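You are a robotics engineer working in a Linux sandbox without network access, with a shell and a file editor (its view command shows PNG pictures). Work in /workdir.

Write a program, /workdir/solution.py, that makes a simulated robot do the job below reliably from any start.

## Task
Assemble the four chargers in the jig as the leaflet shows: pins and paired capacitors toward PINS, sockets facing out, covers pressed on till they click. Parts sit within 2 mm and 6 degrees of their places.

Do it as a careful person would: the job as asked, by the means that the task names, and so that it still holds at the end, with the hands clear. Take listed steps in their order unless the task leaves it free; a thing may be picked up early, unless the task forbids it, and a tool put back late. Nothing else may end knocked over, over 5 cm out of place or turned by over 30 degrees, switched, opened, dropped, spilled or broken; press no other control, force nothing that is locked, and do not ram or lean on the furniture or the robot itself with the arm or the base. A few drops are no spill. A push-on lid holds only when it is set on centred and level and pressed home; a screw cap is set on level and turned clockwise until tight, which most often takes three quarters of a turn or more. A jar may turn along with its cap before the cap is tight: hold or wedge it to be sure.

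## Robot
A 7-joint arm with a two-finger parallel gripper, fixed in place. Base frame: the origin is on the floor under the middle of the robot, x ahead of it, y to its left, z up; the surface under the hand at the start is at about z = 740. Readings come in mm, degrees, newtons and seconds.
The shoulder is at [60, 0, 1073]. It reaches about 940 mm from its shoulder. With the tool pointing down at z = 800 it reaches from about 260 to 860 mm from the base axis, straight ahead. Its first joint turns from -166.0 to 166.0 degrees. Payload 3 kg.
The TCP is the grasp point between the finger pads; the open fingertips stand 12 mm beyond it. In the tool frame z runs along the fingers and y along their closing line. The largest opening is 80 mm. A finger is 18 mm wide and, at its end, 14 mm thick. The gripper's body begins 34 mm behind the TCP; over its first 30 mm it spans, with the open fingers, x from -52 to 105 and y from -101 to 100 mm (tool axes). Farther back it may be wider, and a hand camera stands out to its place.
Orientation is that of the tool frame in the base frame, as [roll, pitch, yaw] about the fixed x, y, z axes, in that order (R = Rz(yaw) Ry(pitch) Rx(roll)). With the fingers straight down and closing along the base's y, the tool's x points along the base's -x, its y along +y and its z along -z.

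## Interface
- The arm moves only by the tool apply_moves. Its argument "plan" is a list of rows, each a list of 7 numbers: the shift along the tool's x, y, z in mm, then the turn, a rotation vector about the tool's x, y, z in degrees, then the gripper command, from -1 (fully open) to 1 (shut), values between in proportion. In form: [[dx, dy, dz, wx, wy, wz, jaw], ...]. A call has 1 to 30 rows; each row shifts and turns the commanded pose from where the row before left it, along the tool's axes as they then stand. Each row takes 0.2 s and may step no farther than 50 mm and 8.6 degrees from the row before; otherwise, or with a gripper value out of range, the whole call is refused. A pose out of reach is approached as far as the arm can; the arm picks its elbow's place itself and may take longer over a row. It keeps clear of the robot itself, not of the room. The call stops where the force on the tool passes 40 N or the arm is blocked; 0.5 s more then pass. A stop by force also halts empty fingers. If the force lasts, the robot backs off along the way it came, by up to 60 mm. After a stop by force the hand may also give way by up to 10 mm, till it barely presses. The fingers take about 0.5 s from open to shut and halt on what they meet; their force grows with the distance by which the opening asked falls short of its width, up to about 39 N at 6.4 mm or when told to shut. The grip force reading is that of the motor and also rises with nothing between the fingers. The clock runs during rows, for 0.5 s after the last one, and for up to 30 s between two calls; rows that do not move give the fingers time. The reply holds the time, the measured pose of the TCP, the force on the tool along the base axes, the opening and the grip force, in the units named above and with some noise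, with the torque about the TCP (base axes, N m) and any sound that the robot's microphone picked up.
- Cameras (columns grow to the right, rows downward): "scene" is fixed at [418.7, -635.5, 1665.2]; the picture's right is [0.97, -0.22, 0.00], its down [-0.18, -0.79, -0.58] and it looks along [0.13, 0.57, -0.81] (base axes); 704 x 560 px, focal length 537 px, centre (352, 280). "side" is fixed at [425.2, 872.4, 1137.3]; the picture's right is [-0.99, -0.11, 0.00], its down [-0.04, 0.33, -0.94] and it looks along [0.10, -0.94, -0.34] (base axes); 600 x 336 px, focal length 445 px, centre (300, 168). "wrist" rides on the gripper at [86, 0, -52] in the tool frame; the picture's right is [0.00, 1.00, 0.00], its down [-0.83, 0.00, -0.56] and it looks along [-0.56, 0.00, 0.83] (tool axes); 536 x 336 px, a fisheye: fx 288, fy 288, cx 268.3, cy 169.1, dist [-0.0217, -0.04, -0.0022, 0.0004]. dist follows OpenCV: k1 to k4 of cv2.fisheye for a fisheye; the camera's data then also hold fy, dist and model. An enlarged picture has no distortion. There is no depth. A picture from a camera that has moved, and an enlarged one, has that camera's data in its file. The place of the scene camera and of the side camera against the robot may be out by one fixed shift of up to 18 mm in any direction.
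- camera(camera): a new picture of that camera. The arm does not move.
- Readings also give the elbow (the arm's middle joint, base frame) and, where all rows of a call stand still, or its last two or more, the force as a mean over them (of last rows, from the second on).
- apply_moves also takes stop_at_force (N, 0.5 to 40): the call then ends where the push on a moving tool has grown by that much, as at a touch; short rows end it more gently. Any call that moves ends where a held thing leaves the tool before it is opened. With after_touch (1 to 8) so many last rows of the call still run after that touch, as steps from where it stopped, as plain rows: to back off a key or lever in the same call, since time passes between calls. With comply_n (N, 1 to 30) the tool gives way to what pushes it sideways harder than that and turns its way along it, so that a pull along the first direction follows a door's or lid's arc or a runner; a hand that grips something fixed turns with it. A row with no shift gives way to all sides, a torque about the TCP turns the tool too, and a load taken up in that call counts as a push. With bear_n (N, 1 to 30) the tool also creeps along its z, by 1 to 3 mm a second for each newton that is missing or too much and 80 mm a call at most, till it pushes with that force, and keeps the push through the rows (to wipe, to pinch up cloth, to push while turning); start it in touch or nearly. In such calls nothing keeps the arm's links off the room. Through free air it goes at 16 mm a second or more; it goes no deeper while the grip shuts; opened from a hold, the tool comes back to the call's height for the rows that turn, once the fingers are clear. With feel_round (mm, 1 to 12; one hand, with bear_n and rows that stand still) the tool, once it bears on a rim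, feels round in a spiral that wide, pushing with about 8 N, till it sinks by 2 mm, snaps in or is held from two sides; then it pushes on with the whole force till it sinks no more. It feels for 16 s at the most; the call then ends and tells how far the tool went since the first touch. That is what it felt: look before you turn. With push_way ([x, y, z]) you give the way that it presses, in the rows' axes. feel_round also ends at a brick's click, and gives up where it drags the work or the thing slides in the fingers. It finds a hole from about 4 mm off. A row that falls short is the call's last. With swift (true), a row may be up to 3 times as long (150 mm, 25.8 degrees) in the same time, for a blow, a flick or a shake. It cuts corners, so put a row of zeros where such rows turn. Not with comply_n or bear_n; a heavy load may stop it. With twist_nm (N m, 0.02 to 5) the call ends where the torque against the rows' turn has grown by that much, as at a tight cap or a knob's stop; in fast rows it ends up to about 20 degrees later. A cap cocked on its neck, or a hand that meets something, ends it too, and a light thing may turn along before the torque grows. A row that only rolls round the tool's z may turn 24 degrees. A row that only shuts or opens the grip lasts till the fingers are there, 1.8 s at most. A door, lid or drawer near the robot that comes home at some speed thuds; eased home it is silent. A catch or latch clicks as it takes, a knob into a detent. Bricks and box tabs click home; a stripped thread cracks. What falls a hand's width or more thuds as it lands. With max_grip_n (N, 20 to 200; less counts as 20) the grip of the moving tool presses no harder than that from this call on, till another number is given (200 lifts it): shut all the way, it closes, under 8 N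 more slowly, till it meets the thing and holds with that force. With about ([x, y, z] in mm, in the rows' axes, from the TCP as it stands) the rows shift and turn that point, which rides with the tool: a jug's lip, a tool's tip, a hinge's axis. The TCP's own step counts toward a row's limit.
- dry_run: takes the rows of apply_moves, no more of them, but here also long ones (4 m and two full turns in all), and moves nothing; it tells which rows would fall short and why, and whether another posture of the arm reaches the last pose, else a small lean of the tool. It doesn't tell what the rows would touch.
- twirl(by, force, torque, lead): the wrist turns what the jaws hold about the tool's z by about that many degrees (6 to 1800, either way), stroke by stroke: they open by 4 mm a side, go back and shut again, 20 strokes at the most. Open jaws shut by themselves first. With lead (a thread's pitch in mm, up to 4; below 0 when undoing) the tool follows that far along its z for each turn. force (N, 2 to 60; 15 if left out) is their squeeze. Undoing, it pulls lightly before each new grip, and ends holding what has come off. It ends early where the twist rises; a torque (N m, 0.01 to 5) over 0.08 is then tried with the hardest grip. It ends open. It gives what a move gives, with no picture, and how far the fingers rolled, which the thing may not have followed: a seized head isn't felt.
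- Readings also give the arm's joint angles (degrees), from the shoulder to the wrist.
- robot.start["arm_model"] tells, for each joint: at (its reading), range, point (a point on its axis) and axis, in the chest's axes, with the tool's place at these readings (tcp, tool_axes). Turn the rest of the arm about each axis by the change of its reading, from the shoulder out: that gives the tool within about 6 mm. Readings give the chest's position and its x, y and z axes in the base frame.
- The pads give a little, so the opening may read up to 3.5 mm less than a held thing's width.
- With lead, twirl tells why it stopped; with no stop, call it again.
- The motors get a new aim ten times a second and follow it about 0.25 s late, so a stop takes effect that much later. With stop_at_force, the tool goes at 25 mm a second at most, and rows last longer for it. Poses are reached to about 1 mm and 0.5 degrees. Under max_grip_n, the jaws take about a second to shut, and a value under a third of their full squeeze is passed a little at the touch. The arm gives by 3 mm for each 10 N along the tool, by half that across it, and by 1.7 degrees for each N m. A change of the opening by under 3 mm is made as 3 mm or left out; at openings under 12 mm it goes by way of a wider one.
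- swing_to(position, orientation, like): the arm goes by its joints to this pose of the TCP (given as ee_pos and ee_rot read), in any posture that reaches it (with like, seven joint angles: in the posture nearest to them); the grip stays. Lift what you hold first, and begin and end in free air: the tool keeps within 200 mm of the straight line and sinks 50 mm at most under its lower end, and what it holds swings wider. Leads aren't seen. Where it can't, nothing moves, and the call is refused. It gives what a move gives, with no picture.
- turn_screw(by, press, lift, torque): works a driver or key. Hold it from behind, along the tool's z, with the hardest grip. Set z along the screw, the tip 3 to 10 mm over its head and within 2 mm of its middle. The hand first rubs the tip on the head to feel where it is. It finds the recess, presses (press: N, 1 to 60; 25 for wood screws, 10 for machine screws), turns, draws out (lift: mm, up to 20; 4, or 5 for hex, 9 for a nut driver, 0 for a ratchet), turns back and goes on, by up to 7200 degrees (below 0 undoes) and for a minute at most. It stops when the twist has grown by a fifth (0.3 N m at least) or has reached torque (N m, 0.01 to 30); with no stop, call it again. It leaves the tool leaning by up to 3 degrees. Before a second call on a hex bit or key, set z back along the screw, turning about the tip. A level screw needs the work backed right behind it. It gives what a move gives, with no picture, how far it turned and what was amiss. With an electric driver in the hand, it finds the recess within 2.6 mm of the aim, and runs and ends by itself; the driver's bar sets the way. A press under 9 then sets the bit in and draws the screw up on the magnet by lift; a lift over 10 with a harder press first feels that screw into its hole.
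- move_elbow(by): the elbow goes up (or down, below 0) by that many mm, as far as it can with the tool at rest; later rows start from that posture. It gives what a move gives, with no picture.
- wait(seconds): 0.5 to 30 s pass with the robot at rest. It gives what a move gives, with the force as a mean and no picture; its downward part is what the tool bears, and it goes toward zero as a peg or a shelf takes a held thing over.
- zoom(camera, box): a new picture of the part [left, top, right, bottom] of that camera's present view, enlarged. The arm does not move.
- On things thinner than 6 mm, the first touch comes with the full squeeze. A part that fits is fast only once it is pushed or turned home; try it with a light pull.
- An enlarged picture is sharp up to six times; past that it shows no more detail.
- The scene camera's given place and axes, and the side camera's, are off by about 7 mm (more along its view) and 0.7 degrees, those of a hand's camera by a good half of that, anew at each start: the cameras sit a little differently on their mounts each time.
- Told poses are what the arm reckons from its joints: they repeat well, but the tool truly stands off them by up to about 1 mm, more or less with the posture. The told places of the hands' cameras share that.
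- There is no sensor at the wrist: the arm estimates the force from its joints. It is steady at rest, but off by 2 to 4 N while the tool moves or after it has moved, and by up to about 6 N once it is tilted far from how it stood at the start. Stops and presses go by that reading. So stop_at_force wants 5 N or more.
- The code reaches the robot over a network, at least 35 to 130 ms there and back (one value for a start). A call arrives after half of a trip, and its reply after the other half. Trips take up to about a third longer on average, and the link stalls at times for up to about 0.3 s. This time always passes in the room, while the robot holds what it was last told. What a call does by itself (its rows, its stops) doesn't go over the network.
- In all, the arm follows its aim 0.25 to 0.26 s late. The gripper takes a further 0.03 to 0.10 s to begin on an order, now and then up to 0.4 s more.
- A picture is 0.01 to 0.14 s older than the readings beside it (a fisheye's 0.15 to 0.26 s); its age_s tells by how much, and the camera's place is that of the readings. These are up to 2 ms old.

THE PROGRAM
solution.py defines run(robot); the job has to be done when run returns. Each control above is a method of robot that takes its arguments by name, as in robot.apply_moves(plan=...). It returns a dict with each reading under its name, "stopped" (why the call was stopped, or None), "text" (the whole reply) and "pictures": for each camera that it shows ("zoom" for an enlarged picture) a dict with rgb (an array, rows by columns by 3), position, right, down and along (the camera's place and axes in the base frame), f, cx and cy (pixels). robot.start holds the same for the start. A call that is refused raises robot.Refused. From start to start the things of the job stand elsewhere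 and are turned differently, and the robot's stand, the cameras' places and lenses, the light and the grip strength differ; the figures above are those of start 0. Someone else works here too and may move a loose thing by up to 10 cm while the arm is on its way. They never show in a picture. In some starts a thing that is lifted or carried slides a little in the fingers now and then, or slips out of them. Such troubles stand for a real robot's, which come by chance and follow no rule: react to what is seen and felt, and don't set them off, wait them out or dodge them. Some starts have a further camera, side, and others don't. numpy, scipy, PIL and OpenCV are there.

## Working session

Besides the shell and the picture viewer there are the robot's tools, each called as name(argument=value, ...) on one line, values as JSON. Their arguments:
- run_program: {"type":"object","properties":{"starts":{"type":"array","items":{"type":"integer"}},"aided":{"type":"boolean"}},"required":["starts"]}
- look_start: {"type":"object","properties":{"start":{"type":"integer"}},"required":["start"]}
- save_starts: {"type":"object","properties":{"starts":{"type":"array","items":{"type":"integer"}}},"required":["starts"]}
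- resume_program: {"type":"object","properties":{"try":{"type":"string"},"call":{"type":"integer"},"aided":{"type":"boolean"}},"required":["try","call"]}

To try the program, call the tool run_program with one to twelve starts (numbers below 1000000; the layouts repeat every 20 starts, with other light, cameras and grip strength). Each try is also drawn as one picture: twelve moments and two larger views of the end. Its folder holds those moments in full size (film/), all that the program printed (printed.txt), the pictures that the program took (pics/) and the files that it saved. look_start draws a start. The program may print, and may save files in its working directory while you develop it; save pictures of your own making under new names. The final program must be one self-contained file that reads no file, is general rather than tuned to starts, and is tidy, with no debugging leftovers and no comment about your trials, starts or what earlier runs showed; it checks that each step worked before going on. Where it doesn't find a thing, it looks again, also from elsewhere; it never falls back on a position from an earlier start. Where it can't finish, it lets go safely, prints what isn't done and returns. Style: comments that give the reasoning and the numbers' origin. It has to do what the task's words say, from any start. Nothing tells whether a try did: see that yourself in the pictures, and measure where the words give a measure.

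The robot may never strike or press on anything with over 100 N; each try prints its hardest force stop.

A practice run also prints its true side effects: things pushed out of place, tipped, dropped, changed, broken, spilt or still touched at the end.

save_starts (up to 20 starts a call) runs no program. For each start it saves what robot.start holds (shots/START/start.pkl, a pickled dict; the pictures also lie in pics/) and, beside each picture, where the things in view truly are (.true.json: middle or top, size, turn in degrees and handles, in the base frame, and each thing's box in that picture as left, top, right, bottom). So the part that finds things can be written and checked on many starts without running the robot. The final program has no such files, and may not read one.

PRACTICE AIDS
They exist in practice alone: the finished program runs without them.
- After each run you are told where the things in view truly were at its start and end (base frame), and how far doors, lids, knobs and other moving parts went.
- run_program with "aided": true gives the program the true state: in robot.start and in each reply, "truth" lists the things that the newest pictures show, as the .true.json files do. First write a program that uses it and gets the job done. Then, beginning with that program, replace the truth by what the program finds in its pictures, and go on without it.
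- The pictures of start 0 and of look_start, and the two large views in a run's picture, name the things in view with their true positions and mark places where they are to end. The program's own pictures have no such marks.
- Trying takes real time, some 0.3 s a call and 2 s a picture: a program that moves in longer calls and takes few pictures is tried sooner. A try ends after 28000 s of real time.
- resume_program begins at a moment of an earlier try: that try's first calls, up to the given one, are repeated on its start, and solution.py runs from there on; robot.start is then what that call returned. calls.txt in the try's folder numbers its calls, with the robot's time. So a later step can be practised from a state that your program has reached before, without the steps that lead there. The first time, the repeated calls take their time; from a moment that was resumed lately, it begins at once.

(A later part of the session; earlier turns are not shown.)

```bash
cd /workdir/dev; cat p5_calib.py p6_survey.py
```

```text
def sighting(view, jig):
    """The jig as one view has it. The camera may sit 10 mm off, which is 20 between opposite views."""
    best = Match(jig, 0.0, 0.0)
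    for x, y in sorted(itertools.product((0, -8, 8, -16, 16), repeat=2), key=norm):
        if best.support < 0.75:
            match = fit([view], JIG, jig @ flat(x, y, 0), (4, 4, 4, 0.4, 0.4, 0.6), (), BLUE)
            best = max(best, match, key=lambda m: m.support)
    return best.frame


def reconcile(views, jig):
    """Shifts the jig, and the camera on its mount, so that the views roughly agree on where the jig is."""
    sightings = [sighting(view, jig) for view in views]
    # The last rows keep the mount's shift small where the views leave it open, as along the vertical.
    terms = [np.hstack([np.eye(3), -view.told[:3, :3]]) for view in views] + [0.2 * np.eye(6)[3:]]
    shifts = np.linalg.lstsq(np.vstack(terms), np.r_[np.ravel([s[:3, 3] for s in sightings]), 0, 0, 0], rcond=None)[0]
    for view in views:
        view.frame = view.told @ pose(shifts[3:])
    return flat(*shifts[:3], yaw_of(jig) + np.mean([yaw_of(inv(jig) @ s) for s in sightings]))


def calibrate(views, jig, rise):
    """Finds the jig's pose and the camera's seat on its mount from views of the jig from all round.

    rise: how far off the jig's height may be.
    """
    mount = inv(views[0].told) @ views[0].frame
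    for reach in (4.0, 2.5, 1.2, 1.2):
        found = [Edges(view, JIG, jig, (), BLUE, reach) for view in views]
        # Unknowns: the jig, the mount, and a small shift per view for the arm's own error.
        slopes = [np.hstack([e.slopes(jig), -e.slopes(e.view.frame)]
                            + [e.slopes(jig)[:, [0, 1, 5]] * (e is other) for other in found]) for e in found]
        spread = np.r_[5, 5, rise, 1e-4, 1e-4, 2, 4, 4, 4, 0.5, 0.5, 0.5, np.tile((0.1, 0.1, 0.04), len(views))]
        prior = np.zeros(len(spread))
        prior[6:12] = -np.r_[mount[:3, 3], turn_of(mount)]
        change = settle(np.concatenate(slopes), np.concatenate([e.offset for e in found]),
                        np.concatenate([e.strength for e in found]), np.zeros(len(spread)), prior, spread,
                        np.geomspace(reach / 2, reach / 5, 6))
        jig, mount = jig @ nudge(change[:6]), mount @ nudge(change[6:12])
        for view in views:
            view.frame = view.told @ mount
    return jig, mount, float(np.mean([agreement(e.offset, e.strength, 0.7).max(1).mean() for e in found]))


# ---------------------------------------------------------------------------
# Finding things on the table
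# ---------------------------------------------------------------------------

class Sheet:
    """A level grid of square cells round a frame: columns along its x, rows along its y."""

    def __init__(self, frame, low, high, cell):
        self.frame, self.cell = frame @ flat(*low, 0), cell
        self.size = tuple(int((b - a) / cell) + 1 for a, b in zip(low, high))

    def blank(self, value=0.0):
        return np.full(self.size[::-1], value, np.float32)

    def cells(self, points):
        return carry(inv(self.frame), points)[..., :2] / self.cell

    def place(self, cell):
        return carry(self.frame, (cell[0] * self.cell, cell[1] * self.cell, 0))

    def plan(self, *bodies):
        """The outline from above of each solid of these bodies, in cells."""
        return [self.cells(carry(frame, corners)) for shape, frame in bodies for corners in shape.corners]

    def lay(self, view, image, height=0.0):
        """An image of the view as it falls on the grid at this height over it, and 0 where it ends."""
        lens = np.array([[view.f, 0, view.centre[0]], [0, view.f, view.centre[1]], [0, 0, 1]])
        plane = (inv(view.frame) @ raised(self.frame, height))[:3, [0, 1, 3]] * (self.cell, self.cell, 1)
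        return cv2.warpPerspective(image, lens @ plane, self.size, flags=cv2.INTER_LINEAR | cv2.WARP_INVERSE_MAP)


def paint(image, outlines, value=1.0):
    """Fills the convex hull of each set of pixels."""
    for pixels in filter(len, outlines):
        cv2.fillConvexPoly(image, cv2.convexHull(np.round(pixels * 16).astype(np.int32)), value, shift=4)
    return image


def spot_jig(view, level_z):
    """Where the pattern of the jig's orange guides matches a wide view best, and how well (-1 to 1)."""
    redness = (view.soft[..., 0] - view.soft[..., 2]) / (view.soft.sum(2) + 30)
    small = Sheet(np.eye(4), (-81, -171), (93, 171), 3.0)
    pattern = small.blank(-0.6)
    paint(pattern, [small.cells(JIG.corners[-1])], 0.0)
    paint(pattern, [small.cells(corners) for corners in JIG.corners[:-1]], 1.0)
    pattern = cv2.GaussianBlur(pattern, (0, 0), 1)
    best = (-1.0, None)
    middle = view.on_level(np.array(view.rgb.shape[1::-1]) / 2, level_z)
    for yaw in range(0, 360, 2):
        sheet = Sheet(flat(*middle, yaw), (-540, -540), (540, 540), 3.0)
        laid = cv2.GaussianBlur(sheet.lay(view, redness, 3), (0, 0), 1)
        laid[::2] += 0.02                   # faint stripes, or the match would be undefined on blank ground
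        _, score, _, corner = cv2.minMaxLoc(cv2.matchTemplate(laid, pattern, cv2.TM_CCOEFF_NORMED))
        if score > best[0]:
            best = score, flat(*sheet.place(corner), yaw) @ inv(small.frame)
    return best


def table_colour(views, jig):
    """The middling colour of a band round the jig, most of which is bare table."""
    band = carry(jig, [(x, y, -PLATE) for x in range(-160, 171, 10) for y in range(-250, 251, 10)
                       if abs(x) > 100 or abs(y) > 180])
    pixels = [view.project(band) for view in views]
    return np.median(np.vstack([v.pick(v.soft, p[None])[0][v.holds(p)] for v, p in zip(views, pixels)]), axis=0)


# Images of 0 and 1: not hidden by the fingers; covered by a thing; bare table; white; the pink pad.
Masks = collections.namedtuple("Masks", "seen thing bare white pink")


def masks(view, table):
    """Sorts a view's pixels by their colour against the table's, which takes out the light and the camera."""
    red, green, blue = np.moveaxis(view.soft / table, 2, 0).astype(np.float32) + 1e-3
    warmth = red / blue
    # White, black and card are all greyer than the blue table, by 1.5 and more. Upright black faces
    # mirror its blue, but are half as bright as the table beside them, while shadows are soft.
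    plain = ((abs(warmth - 1) < 0.2) & (blue > 0.4)).astype(np.float32)
    beside = cv2.blur(plain * blue, (61, 61)) / (cv2.blur(plain, (61, 61)) + 1e-3)
    thing = ((warmth > 1.3) | (blue < 0.65 * beside) | (blue < 0.25)).astype(np.uint8)
    gaps, _ = ndimage.label(thing == 0)
    thing[np.bincount(gaps.ravel())[gaps] < 400] = 1            # blue ports and capacitors
    # Of the pale things, white has 1.45 times as much red as green and the pad 1.9 times.
    pale = (warmth > 1.5) & (warmth < 3) & (blue > 0.7)
    shape, tool = view.hand
    seen = paint(np.ones_like(plain), [view.project(carry(tool, np.vstack(shape.corners)))], 0.0)
    seen = cv2.erode(seen, np.ones((9, 9)))
    return Masks(seen, seen * thing, seen * (1 - thing) * (warmth > 0.75),
                 seen * pale * (red < 1.67 * green), seen * pale * (red > 1.67 * green))


def likely_places(sheet, covered, shape, rest):
    """Poses at which the shape's plan is covered and a band round it is bare, each with its score."""
    reach = 2 * int(shape.radius / 2 + 5)
    small = Sheet(np.eye(4), (-reach, -reach), (reach, reach), sheet.cell)
    plan = paint(small.blank(), small.plan((shape, rest @ pose(-shape.middle))))
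    centred = pose(-small.place(ndimage.center_of_mass(plan)[::-1]) - carry(rest, shape.middle) * (1, 1, 0)) @ rest
    size = [fft.next_fast_len(n + len(plan)) for n in covered.shape]
    spectrum = fft.rfft2(covered, size)
    best, turned = sheet.blank(-1), sheet.blank()
    for yaw in range(0, 360, 6):
        plan = paint(small.blank(), small.plan((shape, flat(0, 0, 0, yaw) @ centred)))
        band = cv2.dilate(plan, np.ones((7, 7))) - cv2.dilate(plan, np.ones((3, 3)))
        score = fft.irfft2(spectrum * fft.rfft2((plan / plan.sum() - band / band.sum())[::-1, ::-1], size), size)
        score = score[len(plan) // 2:, len(plan) // 2:][:len(best), :best.shape[1]]
        turned[score > best] = yaw
        best = np.maximum(best, score)
    places = []
    while best.max() > 0.55:
        _, score, _, cell = cv2.minMaxLoc(best)
        places.append((score, flat(*sheet.place(cell), yaw_of(sheet.frame) + turned[cell[::-1]]), centred))
        cv2.circle(best, cell, int(0.4 * reach), -1, -1)
    return places


def best_views(views, point, count):
    """The closest views that show the point with room round it and clear of the fingers."""
    def shows(view):
        fingertips = view.project(carry(view.hand[1], (0, 0, FINGERTIP)))
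        pixel = view.project(point)
        return view.holds(pixel, 30) and (abs(pixel[0] - fingertips[0]) > 80 or pixel[1] < fingertips[1] - 50)

    return sorted(filter(shows, views), key=lambda view: norm(view.place - point))[:count]


def port_outward(views, frame):
    """Above 0 if a socket block at this pose shows its blue port toward -x and its gold strips toward +x."""
    total = 0.0
    for view, face in itertools.product(views, (-1, 1)):
        facing = face * unit(carry(inv(frame), view.place))[0]
        if facing > 0.25:
            # On the face: the port's tongue, the two strips, and plain plastic.
            spots = [[(-2, 10), (2, 10), (0, 9), (0, 10.5)], [(-8, 5), (8, 5), (-8, 9), (8, 9)],
                     [(-13, 8), (13, 8), (-13, 5), (13, 5)]]
            colours = view.pick(view.soft, view.project(carry(frame, np.insert(spots, 0, 0, axis=2) + (6.4 * face, 0, 0))))
            tongue, strips, plain = ((colours[..., 2] - colours[..., 0]) / (colours.sum(2) + 20)).mean(1)
            total -= face * facing * (tongue + strips - 2 * plain)
    return total


def right_way_round(kind, views, frame):
    """Edges do not tell a socket block's two faces apart, but their colours do."""
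    return frame @ flat(0, 0, 0, 180) if kind.role == "socket" and port_outward(views, frame) < 0 else frame


class Survey:
    """What views from all round tell about the table: its parts, its bare places, and all else on it."""

    def __init__(self, views, jig, wanted):
        self.views, self.table = views, table_colour(views, jig)
        # The sheet covers what the arm can reach on the jig's side.
        self.sheet = sheet = Sheet(jig @ flat(0, 0, -PLATE), (-330, -700), (480, 700), 2.0)
        self.masks = Masks(*zip(*[masks(view, self.table) for view in views]))
        self.count = self.votes(self.masks.seen, 3) + 1e-3
        # A cell is covered if nearly all views agree; beside a thing, some see the table.
        self.covered = np.clip((self.votes(self.masks.thing, 3) / self.count - 0.6) / 0.3, 0, 1)
        self.parts = self.recognise(collections.Counter(wanted))
        known = cv2.dilate(paint(sheet.blank(), sheet.plan((JIG, jig), *[p.body for p in self.parts])), np.ones((11, 11)))
        self.top = np.maximum(known, self.votes(self.masks.bare, 0)) > 0.5          # where there is table
        # What no view shows counts as taken, but for the strip at the robot's own foot.
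        unseen = (self.count < 0.5) & (np.arange(sheet.size[0]) * sheet.cell > 150)
        other = (self.covered > 0.5) & (known == 0) | unseen
        self.fixtures = self.heights(cv2.morphologyEx(other.astype(np.float32), cv2.MORPH_OPEN, np.ones((3, 3))))

    def strays(self, kind):
        """The places of small things that were not recognised, those nearest in size to this kind first."""
        patches, _ = ndimage.label(self.fixtures > 0)
        size = np.prod((kind.shape.high - kind.shape.low)[:2]) / self.sheet.cell ** 2
        misfits = abs(np.log(np.bincount(patches.ravel())[1:] / size))
        return [self.sheet.place(np.argwhere(patches == n + 1).mean(0)[::-1]) for n in np.argsort(misfits) if misfits[n] < 1.5]

    def explain(self, part):
        """Takes a part that was found later out of the things that stand in the way."""
        plan = cv2.dilate(paint(self.sheet.blank(), self.sheet.plan(part.body)), np.ones((17, 17)))
        patches, _ = ndimage.label(self.fixtures > 0)
        within = np.bincount(patches.ravel(), plan.ravel()) > 0.8 * np.bincount(patches.ravel())
        self.fixtures[within[patches]] = 0

    def votes(self, images, height):
        return sum(self.sheet.lay(view, image, height) for view, image in zip(self.views, images))

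    def heights(self, footprints):
        """How high the things that are not parts may stand."""
        # Each reaches at most to where some view looks past it onto the table or the low pad, and
        # none but the leaflet is taller than the bins' 120 mm.
        clear = [cv2.erode(seen - thing + pink * thing, np.ones((5, 5))) for seen, thing, _, _, pink in zip(*self.masks)]
        heights = self.sheet.blank(124)
        for height in (110, 80, 60, 45, 30, 18):
            heights[self.votes(clear, height) > 0.9] = height
        # The pad's tallest component stands 40 mm high.
        heights[paint(self.sheet.blank(), [self.largest(self.masks.pink, footprints)]) * heights > 45] = 45
        # The leaflet leans back from its foot, rising 1.22 mm for each mm.
        paper = cv2.dilate(paint(self.sheet.blank(), [self.largest(self.masks.white, footprints)]), np.ones((9, 1)))
        rows = paper.any(1)
        foot = ndimage.minimum_filter1d(np.where(rows, paper.argmax(1), paper.shape[1]), 31)
        behind = (np.arange(paper.shape[1]) - foot[:, None]) * self.sheet.cell
        heights = np.where(rows[:, None] & (behind > -6), 1.25 * (behind + 6), heights).astype(np.float32)
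        # At their sides, the bins' rims overhang their feet by 9 mm.
        heights *= footprints
        return np.maximum(heights, cv2.dilate(heights * (heights == 124), np.ones((9, 3))))

    def largest(self, images, footprints):
        """The cells of the largest patch that most views show in this colour, if it is over 10 cm square."""
        patches, _ = ndimage.label((self.votes(images, 3) / self.count > 0.5) * footprints)
        sizes = np.bincount(patches.ravel(), footprints.ravel() * (patches.ravel() > 0))
        return np.argwhere((patches == sizes.argmax()) & (sizes.max() > 2500))[:, ::-1]

    def recognise(self, wanted):
        """Tries each kind wherever its plan matches, and keeps those that the edges bear out best."""
        sheet = self.sheet
        blues = [seen * view.soft[..., 2] / np.float32(self.table[2]) for view, seen in zip(self.views, self.masks.seen)]
        brightness = cv2.blur(self.votes(blues, 12) / (self.votes(self.masks.seen, 12) + 1e-3), (5, 5))
        guesses = [(kind, *place) for kind in wanted for place in likely_places(sheet, self.covered, kind.shape, np.eye(4))]
        tried = []
        for kind, score, spot, centred in guesses:
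            rival = max(s for _, s, other, _ in guesses if norm(other[:2, 3] - spot[:2, 3]) < 20)
            column, row = np.round(sheet.cells(spot[:3, 3])).astype(int)
            near = best_views(self.views, spot[:3, 3], 4)
            if near and score > rival - 0.2 and kind.brightness[0] < brightness[row, column] < kind.brightness[1]:
                for flip in (0, 180) if kind.role in ("board", "pins") else (0,):
                    match = fit(near, kind.shape, spot @ flat(0, 0, 0, flip) @ centred, (2, 2, 1, 0.01, 0.01, 3), (), BLUE)
                    if match.support > 0.45:
                        # A plan that matches 0.1 better is worth 20 mm of edges.
                        tried.append((match.evidence + 200 * score, kind, right_way_round(kind, near, match.frame)))
        parts, taken = [], sheet.blank()
        for _, kind, frame in sorted(tried, key=lambda t: -t[0]):
            plan = paint(sheet.blank(), sheet.plan((kind.shape, frame)))
            if wanted[kind] and (plan * taken).sum() < 0.2 * plan.sum():
                parts.append(Part(kind, frame))
                wanted[kind] -= 1
                taken += plan
        return parts
```

```bash
cd /workdir/dev; cat p7_plan.py p8_hunt.py
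```

```text
# ---------------------------------------------------------------------------
# Room to move in, and grasps. Choices are weighed by prices; from 100 on a choice is out.
# ---------------------------------------------------------------------------

class Ground:
    """The heights of everything on the table, for telling how much room there is round a point."""

    LEVELS = np.array([0.5, 4, 7, 10.5, 13, 15, 17, 19.5, 22, 24.5, 28, 32, 35, 40, 45, 50, 55, 60, 70, 80, 95,
                       110, 124, 150, 180, 220])

    def __init__(self, sheet, bodies, fixtures=0):
        self.sheet = sheet
        self.table = sheet.frame[2, 3]
        solids = [carry(frame, corners) for shape, frame in bodies for corners in shape.corners]
        heights = sheet.blank()
        for corners in sorted(solids, key=lambda c: c[:, 2].max()):
            paint(heights, [sheet.cells(corners)], corners[:, 2].max() - self.table)
        self.heights = heights = np.maximum(heights, fixtures)

        def distance(inside):
            return cv2.distanceTransform(inside.astype(np.uint8), cv2.DIST_L2, 5).clip(0, 200) * sheet.cell

        self.gaps = np.array([distance(heights <= level) - distance(heights > level) for level in self.LEVELS])

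    def gap(self, points):
        """How far each point is, sideways, from anything that stands higher; below 0 inside it."""
        layer = np.searchsorted(self.LEVELS, points[..., 2] - self.table, "right") - 1
        cells = self.sheet.cells(points)
        gaps = ndimage.map_coordinates(self.gaps, [layer, cells[..., 1], cells[..., 0]], order=1, mode="nearest")
        return np.where(layer < 0, -30, gaps)

    def crowding(self, tool, opening, shifts=np.zeros(3)):
        """A price for too little room, at this pose or for each shift of it along its own axes.

        The fingers feel their way, so 3 mm are enough round them; the rest of the hand wants 8 mm
        round it and 6 under it.
        """
        shifts = shifts[..., None, :]
        fingers_gap = self.gap(carry(tool, finger_points(opening) + shifts)).min(-1)
        hand_gap = self.gap(carry(raised(tool, -6), HAND + shifts)).min(-1)
        return np.interp(fingers_gap, (-6, 0, 1, 3), (100, 25, 8, 0)) + np.interp(hand_gap, (-3, 0, 8), (100, 25, 0))


def awkward(arm, ground, tool):
    """The arm's strain, and a price for its wrist, which is 120 mm thick, coming down on things."""
    return arm.strain(tool) + np.interp(ground.gap(arm.wrist(tool)[None] - 65 * UP)[0], (30, 70), (100, 0))


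Grasp = collections.namedtuple("Grasp", "price tool opening width")

RESTING = 12.0      # the price of setting a part down once more to take it anew
SPARES = (7, 3.5)   # room between each open finger and the part: ample, or where space is short


def handle_grasp(handle, side, pitch):
    """The tool on a handle, in the part's frame: the pads' lowest corner over its middle."""
    tool = hand_pose((0, 0, 0), side, pitch)
    corner = carry(tool, (-9 * pitch / 25, 0, FINGERTIP))
    lowest = carry(tool, FINGERS)[:, 2].min()
    return pose((handle.x - corner[0], handle.y - corner[1], handle.tips - lowest)) @ tool


def pinches(part, tool):
    """Where the pads would hold a part firmly, for a tool that is shifted from this pose at its middle.

    Gives the shifts along the tool's axes, the widths held, and prices.
    """
    cell, kind = 1.5, part.kind
    frame = inv(tool) @ part.frame
    surface, clutter = carry(frame, kind.skin), carry(frame, kind.clutter)
    low, high = surface.min(0), surface.max(0)
    # A pad covers x from -9 to 9 and z from -9 to 12. A window of 15 x 17 cells is 1.5 mm larger all
    # round, and its core as much smaller: what the pad may meet, and what it is sure to meet.
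    corner = low[::2] - (12, 22)
    size = ((high - low)[::2] / cell).astype(int) + 32
    # The fingertips go from 3 mm into the part on, but stop before it meets the hand, 46 mm behind them.
    i, k = np.mgrid[0:size[0] - 28:2, 1:min(size[1] - 28, 26)].reshape(2, -1)

    def windows(points, side):
        relief = np.full(size, -99, np.float32)
        np.maximum.at(relief, tuple(((points[:, ::2] - corner) / cell).round().astype(int).T), side * points[:, 1])
        return sliding_window_view(relief, (15, 17))[i, k]

    def span(touching):
        return touching.argmax(1), touching.shape[1] - 1 - touching[:, ::-1].argmax(1)

    faces, spans, price = [], [], 0
    for side in (1, -1):
        around = windows(surface, side)
        core = around[:, 2:-2, 2:-2]
        face = core.max((1, 2))
        touch = core > face[:, None, None] - 1          # the pads give by 1 mm and more
        # A part that rises on beyond the core would meet the pad's edge with a slope, and be squeezed out.
        rise = np.maximum(around, windows(clutter, side)).max((1, 2)) - face
        price = (price + np.interp(rise, (0.3, 1.2, 2), (0, 3, 100))
                 + np.interp(touch.sum((1, 2)) * cell ** 2, (8, 15, 40, 80), (100, 6, 1.5, 0)))
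        faces.append(face)
        spans.append(np.array([span(touch.any(2)), span(touch.any(1))]))
    width = faces[0] + faces[1]
    # Contacts that do not face each other turn the part, unless friction holds it: safe to 20 degrees.
    offset = np.maximum(0, np.maximum(spans[0][:, 0] - spans[1][:, 1], spans[1][:, 0] - spans[0][:, 1]))
    skew = np.degrees(np.arctan2(np.hypot(*offset) * cell, width))
    shifts = np.column_stack([corner[0] + (i + 7) * cell, (faces[0] - faces[1]) / 2, corner[1] + (k + 7) * cell])
    lever = np.linalg.norm(((shifts + (0, 0, 6)) @ tool[:3, :3].T)[:, :2], axis=1)
    price += np.interp(skew, (0, 10, 20, 30), (0, 3, 12, 100)) + lever / 10
    good = (price < 40) & (width > 7) & (width < 70)
    return shifts[good], width[good], price[good]


# How the hand can lean to set a part down: at -20 degrees of pitch its camera nears the table.
LEANS = [(pitch, roll) for pitch in range(-20, 45, 4) for roll in (0, -5, 5, -10, 10)]
LEAN_UPS = np.array([hand_pose((0, 0, 0), 0, *lean)[2, :3] for lean in LEANS])


def layings(kind, frame, width, shifts=np.zeros(3)):
    """Prices of setting a part down, by each of LEANS and each of its rests.

    frame is its pose in the tool's; with shifts of the tool there is a table for each. A block that
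    is let go within 24 degrees of a rest falls into it, as it takes 34 to tip it over.
    """
    tilt = np.degrees(np.arccos(np.clip(LEAN_UPS @ frame[:3, :3] @ kind.rests.T, -1, 1)))
    price = (np.interp(tilt, (0, 24, 30), (0, kind.shape.radius / 4, 100)) + 2 * RESTING * (kind.rests @ UP < 1)
             + (np.abs(LEANS) @ (0.05, 0.2))[:, None])
    # Fingertips that reach lower than the part leave it that far to fall.
    lowest = (carry(frame, np.vstack(kind.shape.corners)) @ LEAN_UPS.T).min(0)
    tips = (shifts @ LEAN_UPS.T + (FINGERS @ LEAN_UPS.T).min(0)
            - np.multiply.outer(width / 2 + 4, abs(LEAN_UPS[:, 1])))
    return price + np.interp(lowest - tips, (-1, 3, 12), (0, 3, 30))[..., None]


@functools.lru_cache(maxsize=None)
def hand_turns():
    """Orientations of the hand to try for a pinch, with their prices, cheapest first."""
    ways = itertools.product(np.arange(0, 360, 7.5), range(-24, 49, 6), (0, -6, 6, -12, 12, -18, 18, -26, 26))
    return sorted(((0.1 * abs(pitch) + 0.3 * abs(roll), hand_pose((0, 0, 0), heading, pitch, roll))
                   for heading, pitch, roll in ways), key=lambda way: way[0])


def plan_grasp(arm, ground, part, extra, limit=100):
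    """The cheapest grasp under the limit, or None; extra(tool) adds to the price.

    The part's handle comes first. Where the hand has no room or reach for that, or the part does not
    stand upright, any firm pinch will do from which it can be set down in a better way.
    """
    kind, handle = part.kind, part.kind.handle
    best = Grasp(limit, None, 0, 0)
    for side, pitch, spare in itertools.product((0, 180), range(-12, 13, 4), SPARES):
        # Pitch leaves the pads flat on the part, but lifts one corner; 4.5 mm must stay in their grip.
        if handle.top - handle.tips >= 4.5 + abs(pitch) / 10:
            tool, opening = part.frame @ handle_grasp(handle, side, pitch), handle.width + 2 * spare
            price = (0.12 * abs(pitch) + (SPARES[0] - spare) / 2 + extra(tool) + awkward(arm, ground, tool)
                     + ground.crowding(tool, opening))
            if price < best.price:
                best = Grasp(price, tool, opening, handle.width)
    square = flat(*part.middle, math.degrees(math.atan2(-part.frame[0, 1], part.frame[1, 1])))
    inward = pose(0.7 * kind.shape.radius * unit((arm.shoulder - part.middle) * (1, 1, 0)))
    for cost, turned in hand_turns():
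        if RESTING + cost >= best.price:
            break
        tool = square @ turned
        cost += RESTING + extra(tool)
        # Skip what no shift along the part could make good.
        if (ground.gap(carry(raised(tool, 15), HAND)).min() < -kind.shape.radius
                or cost + min(arm.strain(tool), arm.strain(inward @ tool)) >= best.price):
            continue
        shifts, widths, prices = pinches(part, tool)
        prices += cost + layings(kind, inv(tool) @ part.frame, widths, shifts).min((1, 2), initial=100)
        for spare in SPARES:
            n = np.flatnonzero(prices < best.price)
            openings = np.minimum(widths[n] + 2 * spare + 2, 80)
            # The fingers come in along their own axis, so they also want room 15 mm short of the grip.
            totals = prices[n] + (SPARES[0] - spare) / 2 + np.maximum(
                *[ground.crowding(backed(tool, by), openings, shifts[n]) for by in (0, 15)])
            for m in np.argsort(totals)[:8]:
                there = tool @ pose(shifts[n[m]])
                price = totals[m] + awkward(arm, ground, there) if totals[m] < best.price else best.price
                if price < best.price:
                    best = Grasp(price, there, openings[m], widths[n[m]])
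    return best if best.tool is not None else None


def lowest_point(kind, frame):
    return carry(frame, np.vstack(kind.shape.corners))[:, 2].min()


def plan_place(arm, ground, top, held):
    """Where on the table to let go of the held part: the tool's pose, and the part's once it has settled.

    There has to be room both for this grip and for the next one.
    """
    kind, sheet = held.kind, ground.sheet
    prices = layings(kind, held.frame, arm.width)
    lean, rest = np.unravel_index(prices.argmin(), prices.shape)
    # All poses are first worked out for a place at the origin.
    tool = hand_pose((0, 0, 0), 0, *LEANS[lean])
    lying = tool @ held.frame
    tips = carry(tool, finger_points(arm.width + 12))[:, 2].min() - 1.5
    tool = pose(-carry(lying, kind.shape.middle) * (1, 1, 0) - UP * min(tips, lowest_point(kind, lying))) @ tool
    lying = pose(axes=turn(swing(lying[:3, :3] @ kind.rests[rest], UP)) @ lying[:3, :3])
    lying = pose(-carry(lying, kind.shape.middle) * (1, 1, 0) - UP * lowest_point(kind, lying)) @ lying
    if rest == 0:
        retakes = [lying @ handle_grasp(kind.handle, side, 0) for side in (0, 180)]
    else:
        # A block on its face is righted by fingers that point toward its foot at the steepest pitch.
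        retakes = [hand_pose((0, 0, 18), math.degrees(math.atan2(lying[1, 2], lying[0, 2])), 44)]

    room = np.minimum(ground.gaps[0], cv2.distanceTransform(top.astype(np.uint8), cv2.DIST_L2, 5) * sheet.cell)
    spots = []
    for row, column in itertools.product(range(0, room.shape[0], 8), range(0, room.shape[1], 8)):
        spot = sheet.place((column, row))
        # 30 mm round the part let the fingers down; it is kept off the ends of the arm's reach.
        spots.append((np.interp(room[row, column] - kind.shape.radius, (0, 15, 30), (200, 15, 0))
                      + np.interp(norm(spot[:2] - arm.shoulder[:2]), (280, 380, 660, 760), (100, 0, 0, 100))
                      + norm(spot[:2] - arm.tool[:2, 3]) / 100, spot))
    best = (np.inf, None)
    for cost, spot in sorted(spots, key=lambda s: s[0])[:150]:
        for place in [flat(*spot, yaw) for yaw in range(0, 360, 20) if cost < best[0]]:
            price = (cost + awkward(arm, ground, place @ tool) + ground.crowding(place @ tool, arm.width + 12)
                     + abs(arm.split(place @ tool)[5] - arm.split(arm.tool)[5]) / 100
                     + min(awkward(arm, ground, place @ r) + ground.crowding(place @ r, kind.handle.width + 14)
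                           for r in retakes))
            if price < best[0]:
                best = price, place
    return best[1] @ tool, best[1] @ lying


def plan_route(arm, ground, points, start, end):
    """Poses from over start to over end, for a hand whose outline is these points in the tool frame.

    The way is as low as 12 mm of room allows, so that a part that slips has not far to fall; after
    a bump it is higher than the bins. Near tall things or at full stretch it leads by way of places
    nearer the robot, where the hand can turn.
    """
    def over(frame, height):
        return raised(frame, max(0, ground.table + height - carry(frame, points)[:, 2].min()))

    def drawn_in(frame, distance, lean, height):
        numbers = arm.split(frame)
        numbers[1] = min(numbers[1], distance)
        numbers[3:5] *= lean
        return over(arm.join(numbers), height)

    best = (np.inf, None)
    ways = itertools.product((140, 200) if arm.bumped else (33, 48, 62, 90, 140, 200), (900, 720, 640, 540), (1, 0))
    for cost, height, distance, lean in sorted((h / 15 + (900 - d) / 150 + 1 - l, h, d, l) for h, d, l in ways):
        if cost >= best[0]:
            break
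        route = [over(start, height), drawn_in(start, distance, lean, height),
                 drawn_in(end, distance, lean, height), over(end, height)]
        poses = [p for a, b in zip(route, route[1:]) for p in arm.path(a, b, 15)]
        room = np.array([ground.gap(carry(raised(p, -12), points)).min() for p in poses])
        cost += np.interp(room, (-20, 0, 12), (100, 10, 0)).sum() / 3
        # A way is not blamed for a strain that its ends have anyway.
        cost += max(awkward(arm, ground, p) for p in [start, end] + poses)
        if cost < best[0]:
            best = cost, route
    return best[1]


# ---------------------------------------------------------------------------
# Searching for a part that has fallen, and may lie any way up or lean on anything
# ---------------------------------------------------------------------------

SLANTS = 8          # edges are sorted by their direction in the picture, 22.5 degrees to a class
TILE = 33.0         # the search goes by squares of this size, within which perspective hardly changes


def slant_of(dx, dy):
    return np.arctan2(dy, dx) * SLANTS / math.pi


class Strays:
    """The edges in a view that none of the bodies accounts for.

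    For each slant, a coarse map tells how near each cell is to such an edge. The mean around each
    cell is taken off, so clutter as such earns nothing.
    """

    MARGIN = 30     # blank cells round the maps, more than any shift within a tile

    def __init__(self, view, bodies, cell):
        self.view, self.cell = view, cell
        even = 16 * np.sqrt(view.soft + 4)          # evens out the steps between dark and between bright faces
        dx, dy = cv2.Sobel(even, -1, 1, 0), cv2.Sobel(even, -1, 0, 1)
        channel = np.hypot(dx, dy).argmax(2)[..., None]
        dx, dy = [np.take_along_axis(d, channel, 2)[..., 0] for d in (dx, dy)]
        # Sobel's kernel gives 8 times the step: edges start at 5 levels a pixel and are followed down to 3.
        edges = cv2.Canny(dx.astype(np.int16), dy.astype(np.int16), 24, 40, L2gradient=True)
        for shape, frame in bodies:
            points, along, _ = shape.samples(1.0)
            points, along = carry(frame, points), along @ frame[:3, :3].T
            for pixel in view.project(points[visible_edges(view.place, points, along, bodies, BLUE)[0]]):
                cv2.circle(edges, np.round(pixel).astype(int).tolist(), 2, 0, -1)
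        shape, tool = view.hand
        paint(edges, [view.project(carry(tool, np.vstack(shape.corners)))], 0)
        slant, maps = slant_of(dy, -dx), []
        rows, columns = [np.arange(0, size - 1, cell).round().astype(int) for size in edges.shape]
        for k in range(SLANTS):
            others = (edges == 0) | (abs(wrap(slant - k, SLANTS)) > 0.9)
            distance = cv2.distanceTransform(others.astype(np.uint8), cv2.DIST_L2, 3)[np.ix_(rows, columns)]
            near = np.exp(-0.5 * np.minimum(distance / cell, 9) ** 2)
            maps.append(np.pad(near - cv2.GaussianBlur(near, (0, 0), 5), self.MARGIN))
        self.maps = np.array(maps)

    def cells(self, points):
        """Where points fall, as indices into one flattened map."""
        return np.round(self.view.project(points) / self.cell + self.MARGIN).astype(int) @ (1, self.maps.shape[2])


class Postures:
    """All the ways a kind of part may be turned, and the edges that it shows from each side."""

    def __init__(self, kind):
        shape = kind.shape
        # Steps of turn that move the part's ends by 7 mm at most.
        step = min(14, math.degrees(7 / shape.radius))
        ups = [up for up in directions(step) if kind.tumbles or up[2] > math.cos(math.radians(40))]
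        spins = turn(np.outer(np.arange(0, 360 if kind.role in ("board", "pins") else 180, step), UP))
        # Half a turn about its own axis is enough for a part that looks the same from both ends.
        self.axes = np.concatenate([turn(swing(UP, up)) @ spins for up in ups])
        points, along, _ = shape.samples(2.0)
        self.sides = directions(14)
        shown = np.array([visible_edges(shape.middle + 250 * side, points, along, [(shape, np.eye(4))], BLUE)[0]
                          for side in self.sides])
        some = np.flatnonzero(shown.any(0))
        some = some[::1 + len(some) // 220]
        self.points, self.along, self.shown = points[some], along[some], shown[:, some]
        # Each posture is placed with its middle over the origin and its lowest point level with it.
        self.places = -self.axes @ shape.middle
        self.places[:, 2] = -(self.axes[:, 2] @ np.vstack(shape.corners).T).min(1)

    def votes(self, strays, centre, shifts):
        """How well each posture's edges fall on the stray ones, at each of these shifts from centre."""
        view = strays.view
        posture, point = np.nonzero(self.shown[(unit(view.place - centre) @ self.axes @ self.sides.T).argmax(1)])
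        weights = 1 / np.sqrt(np.bincount(posture)[posture])
        points, along = [np.einsum("nij,nj->ni", self.axes[posture], v[point]) for v in (self.points, self.along)]
        points += centre + self.places[posture]
        pixels = view.project(points)
        slants = np.round(slant_of(*(view.project(points + along) - pixels).T)).astype(int) % SLANTS
        inside = view.holds(pixels)
        # Points that share a cell and a slant share a column, so all postures take one matrix product.
        used, column = np.unique((slants * strays.maps[0].size + strays.cells(points))[inside], return_inverse=True)
        steps, step = np.unique(strays.cells(centre + shifts) - strays.cells(centre), return_inverse=True)
        edges = sparse.csr_matrix((weights[inside], (posture[inside], column)), (len(self.axes), len(used)), np.float32)
        return (edges @ strays.maps.take(used[:, None] + steps, mode="clip"))[:, step]


postures = functools.lru_cache(maxsize=None)(Postures)


def could_lie(ground, kind, frame, leeway):
    """Whether a part at this pose rests on something without reaching into anything, give or take leeway."""
    points = carry(frame, kind.skin[::7])
    return (ground.gap(points + leeway * UP) < -leeway).mean() < 0.03 and ground.gap(points - leeway * UP).min() < leeway


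def guess_poses(kind, strays, ground, centres):
    """The likeliest poses of a part within the tiles at these centres, no two of them alike."""
    ways, shape, guesses = postures(kind), kind.shape, []
    across, heights = np.linspace(-TILE / 2, TILE / 2, 11), np.arange(0, 34, 3.4)
    for centre in centres:
        # The part's lowest point is on the table, or on one of the things that stand round here.
        near = ground.gap(centre + np.outer(heights - 2, UP)) < 0.7 * shape.radius + TILE / 2
        shifts = np.array(list(itertools.product(across, across, heights[near])))
        score = sum(ways.votes(s, centre, shifts) for s in strays)
        score, best = score.max(1), score.argmax(1)
        guesses += [(score[n], pose(centre + shifts[best[n]] + ways.places[n], ways.axes[n]))
                    for n in np.argsort(-score)[:150]]
    frames = []
    for _, frame in sorted(guesses, key=lambda guess: -guess[0]):
        if (len(frames) < 12
                and all(apart(frame, f) > 18 or norm(carry(frame, shape.middle) - carry(f, shape.middle)) > 6 for f in frames)
                and could_lie(ground, kind, frame, 5)):
            frames.append(frame)
    return frames


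def hunt(views, kind, place, sheet, bodies):
    """The pose of a part of this kind that lies within 11 cm of the place, or None; bodies is all else."""
    ground, shape = Ground(sheet, bodies), kind.shape
    place = np.r_[place[:2], ground.table]
    bodies = [(s, f) for s, f in bodies if norm(f[:2, 3] - place[:2]) < s.radius + 170]
    strays = [Strays(view, bodies, (1.3 + shape.radius / 50) / view.grain(place)) for view in views]

    def refined(frame, spread=(2, 2, 2, 4, 4, 4)):
        match = fit(views, shape, frame, spread, bodies, BLUE, frame @ pose(shape.middle))
        return match if could_lie(ground, kind, match.frame, 2.5) else Match(match.frame, 0.0, -np.inf)

    def better(*matches):
        return max(matches, key=lambda match: match.evidence)

    # The nine nearest tiles come first, and the ring round them only if they hold nothing convincing.
    tiles = sorted(itertools.product(range(-3, 4), repeat=2), key=norm)
    best = Match(None, 0.0, -np.inf)
    for some in (tiles[:9], tiles[9:37]):
        if best.support < 0.6:
            best = better(best, *map(refined, guess_poses(kind, strays, ground, place + TILE * np.pad(some, ((0, 0), (0, 1))))))
    if best.frame is None:
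        return None
    if kind.tumbles:
        # Only its tabs and pins tell which way up a block is, so each way is tried from the same place.
        core = pose((0, 0, 9.35))
        best = better(best, *[refined(best.frame @ core @ pose(axes=turn(180 * axis)) @ inv(core)) for axis in np.eye(3)])
    best = refined(best.frame, (0.7, 0.7, 0.7, 1.5, 1.5, 1.5))
    return right_way_round(kind, views, best.frame) if best.support > SEEN else None
```

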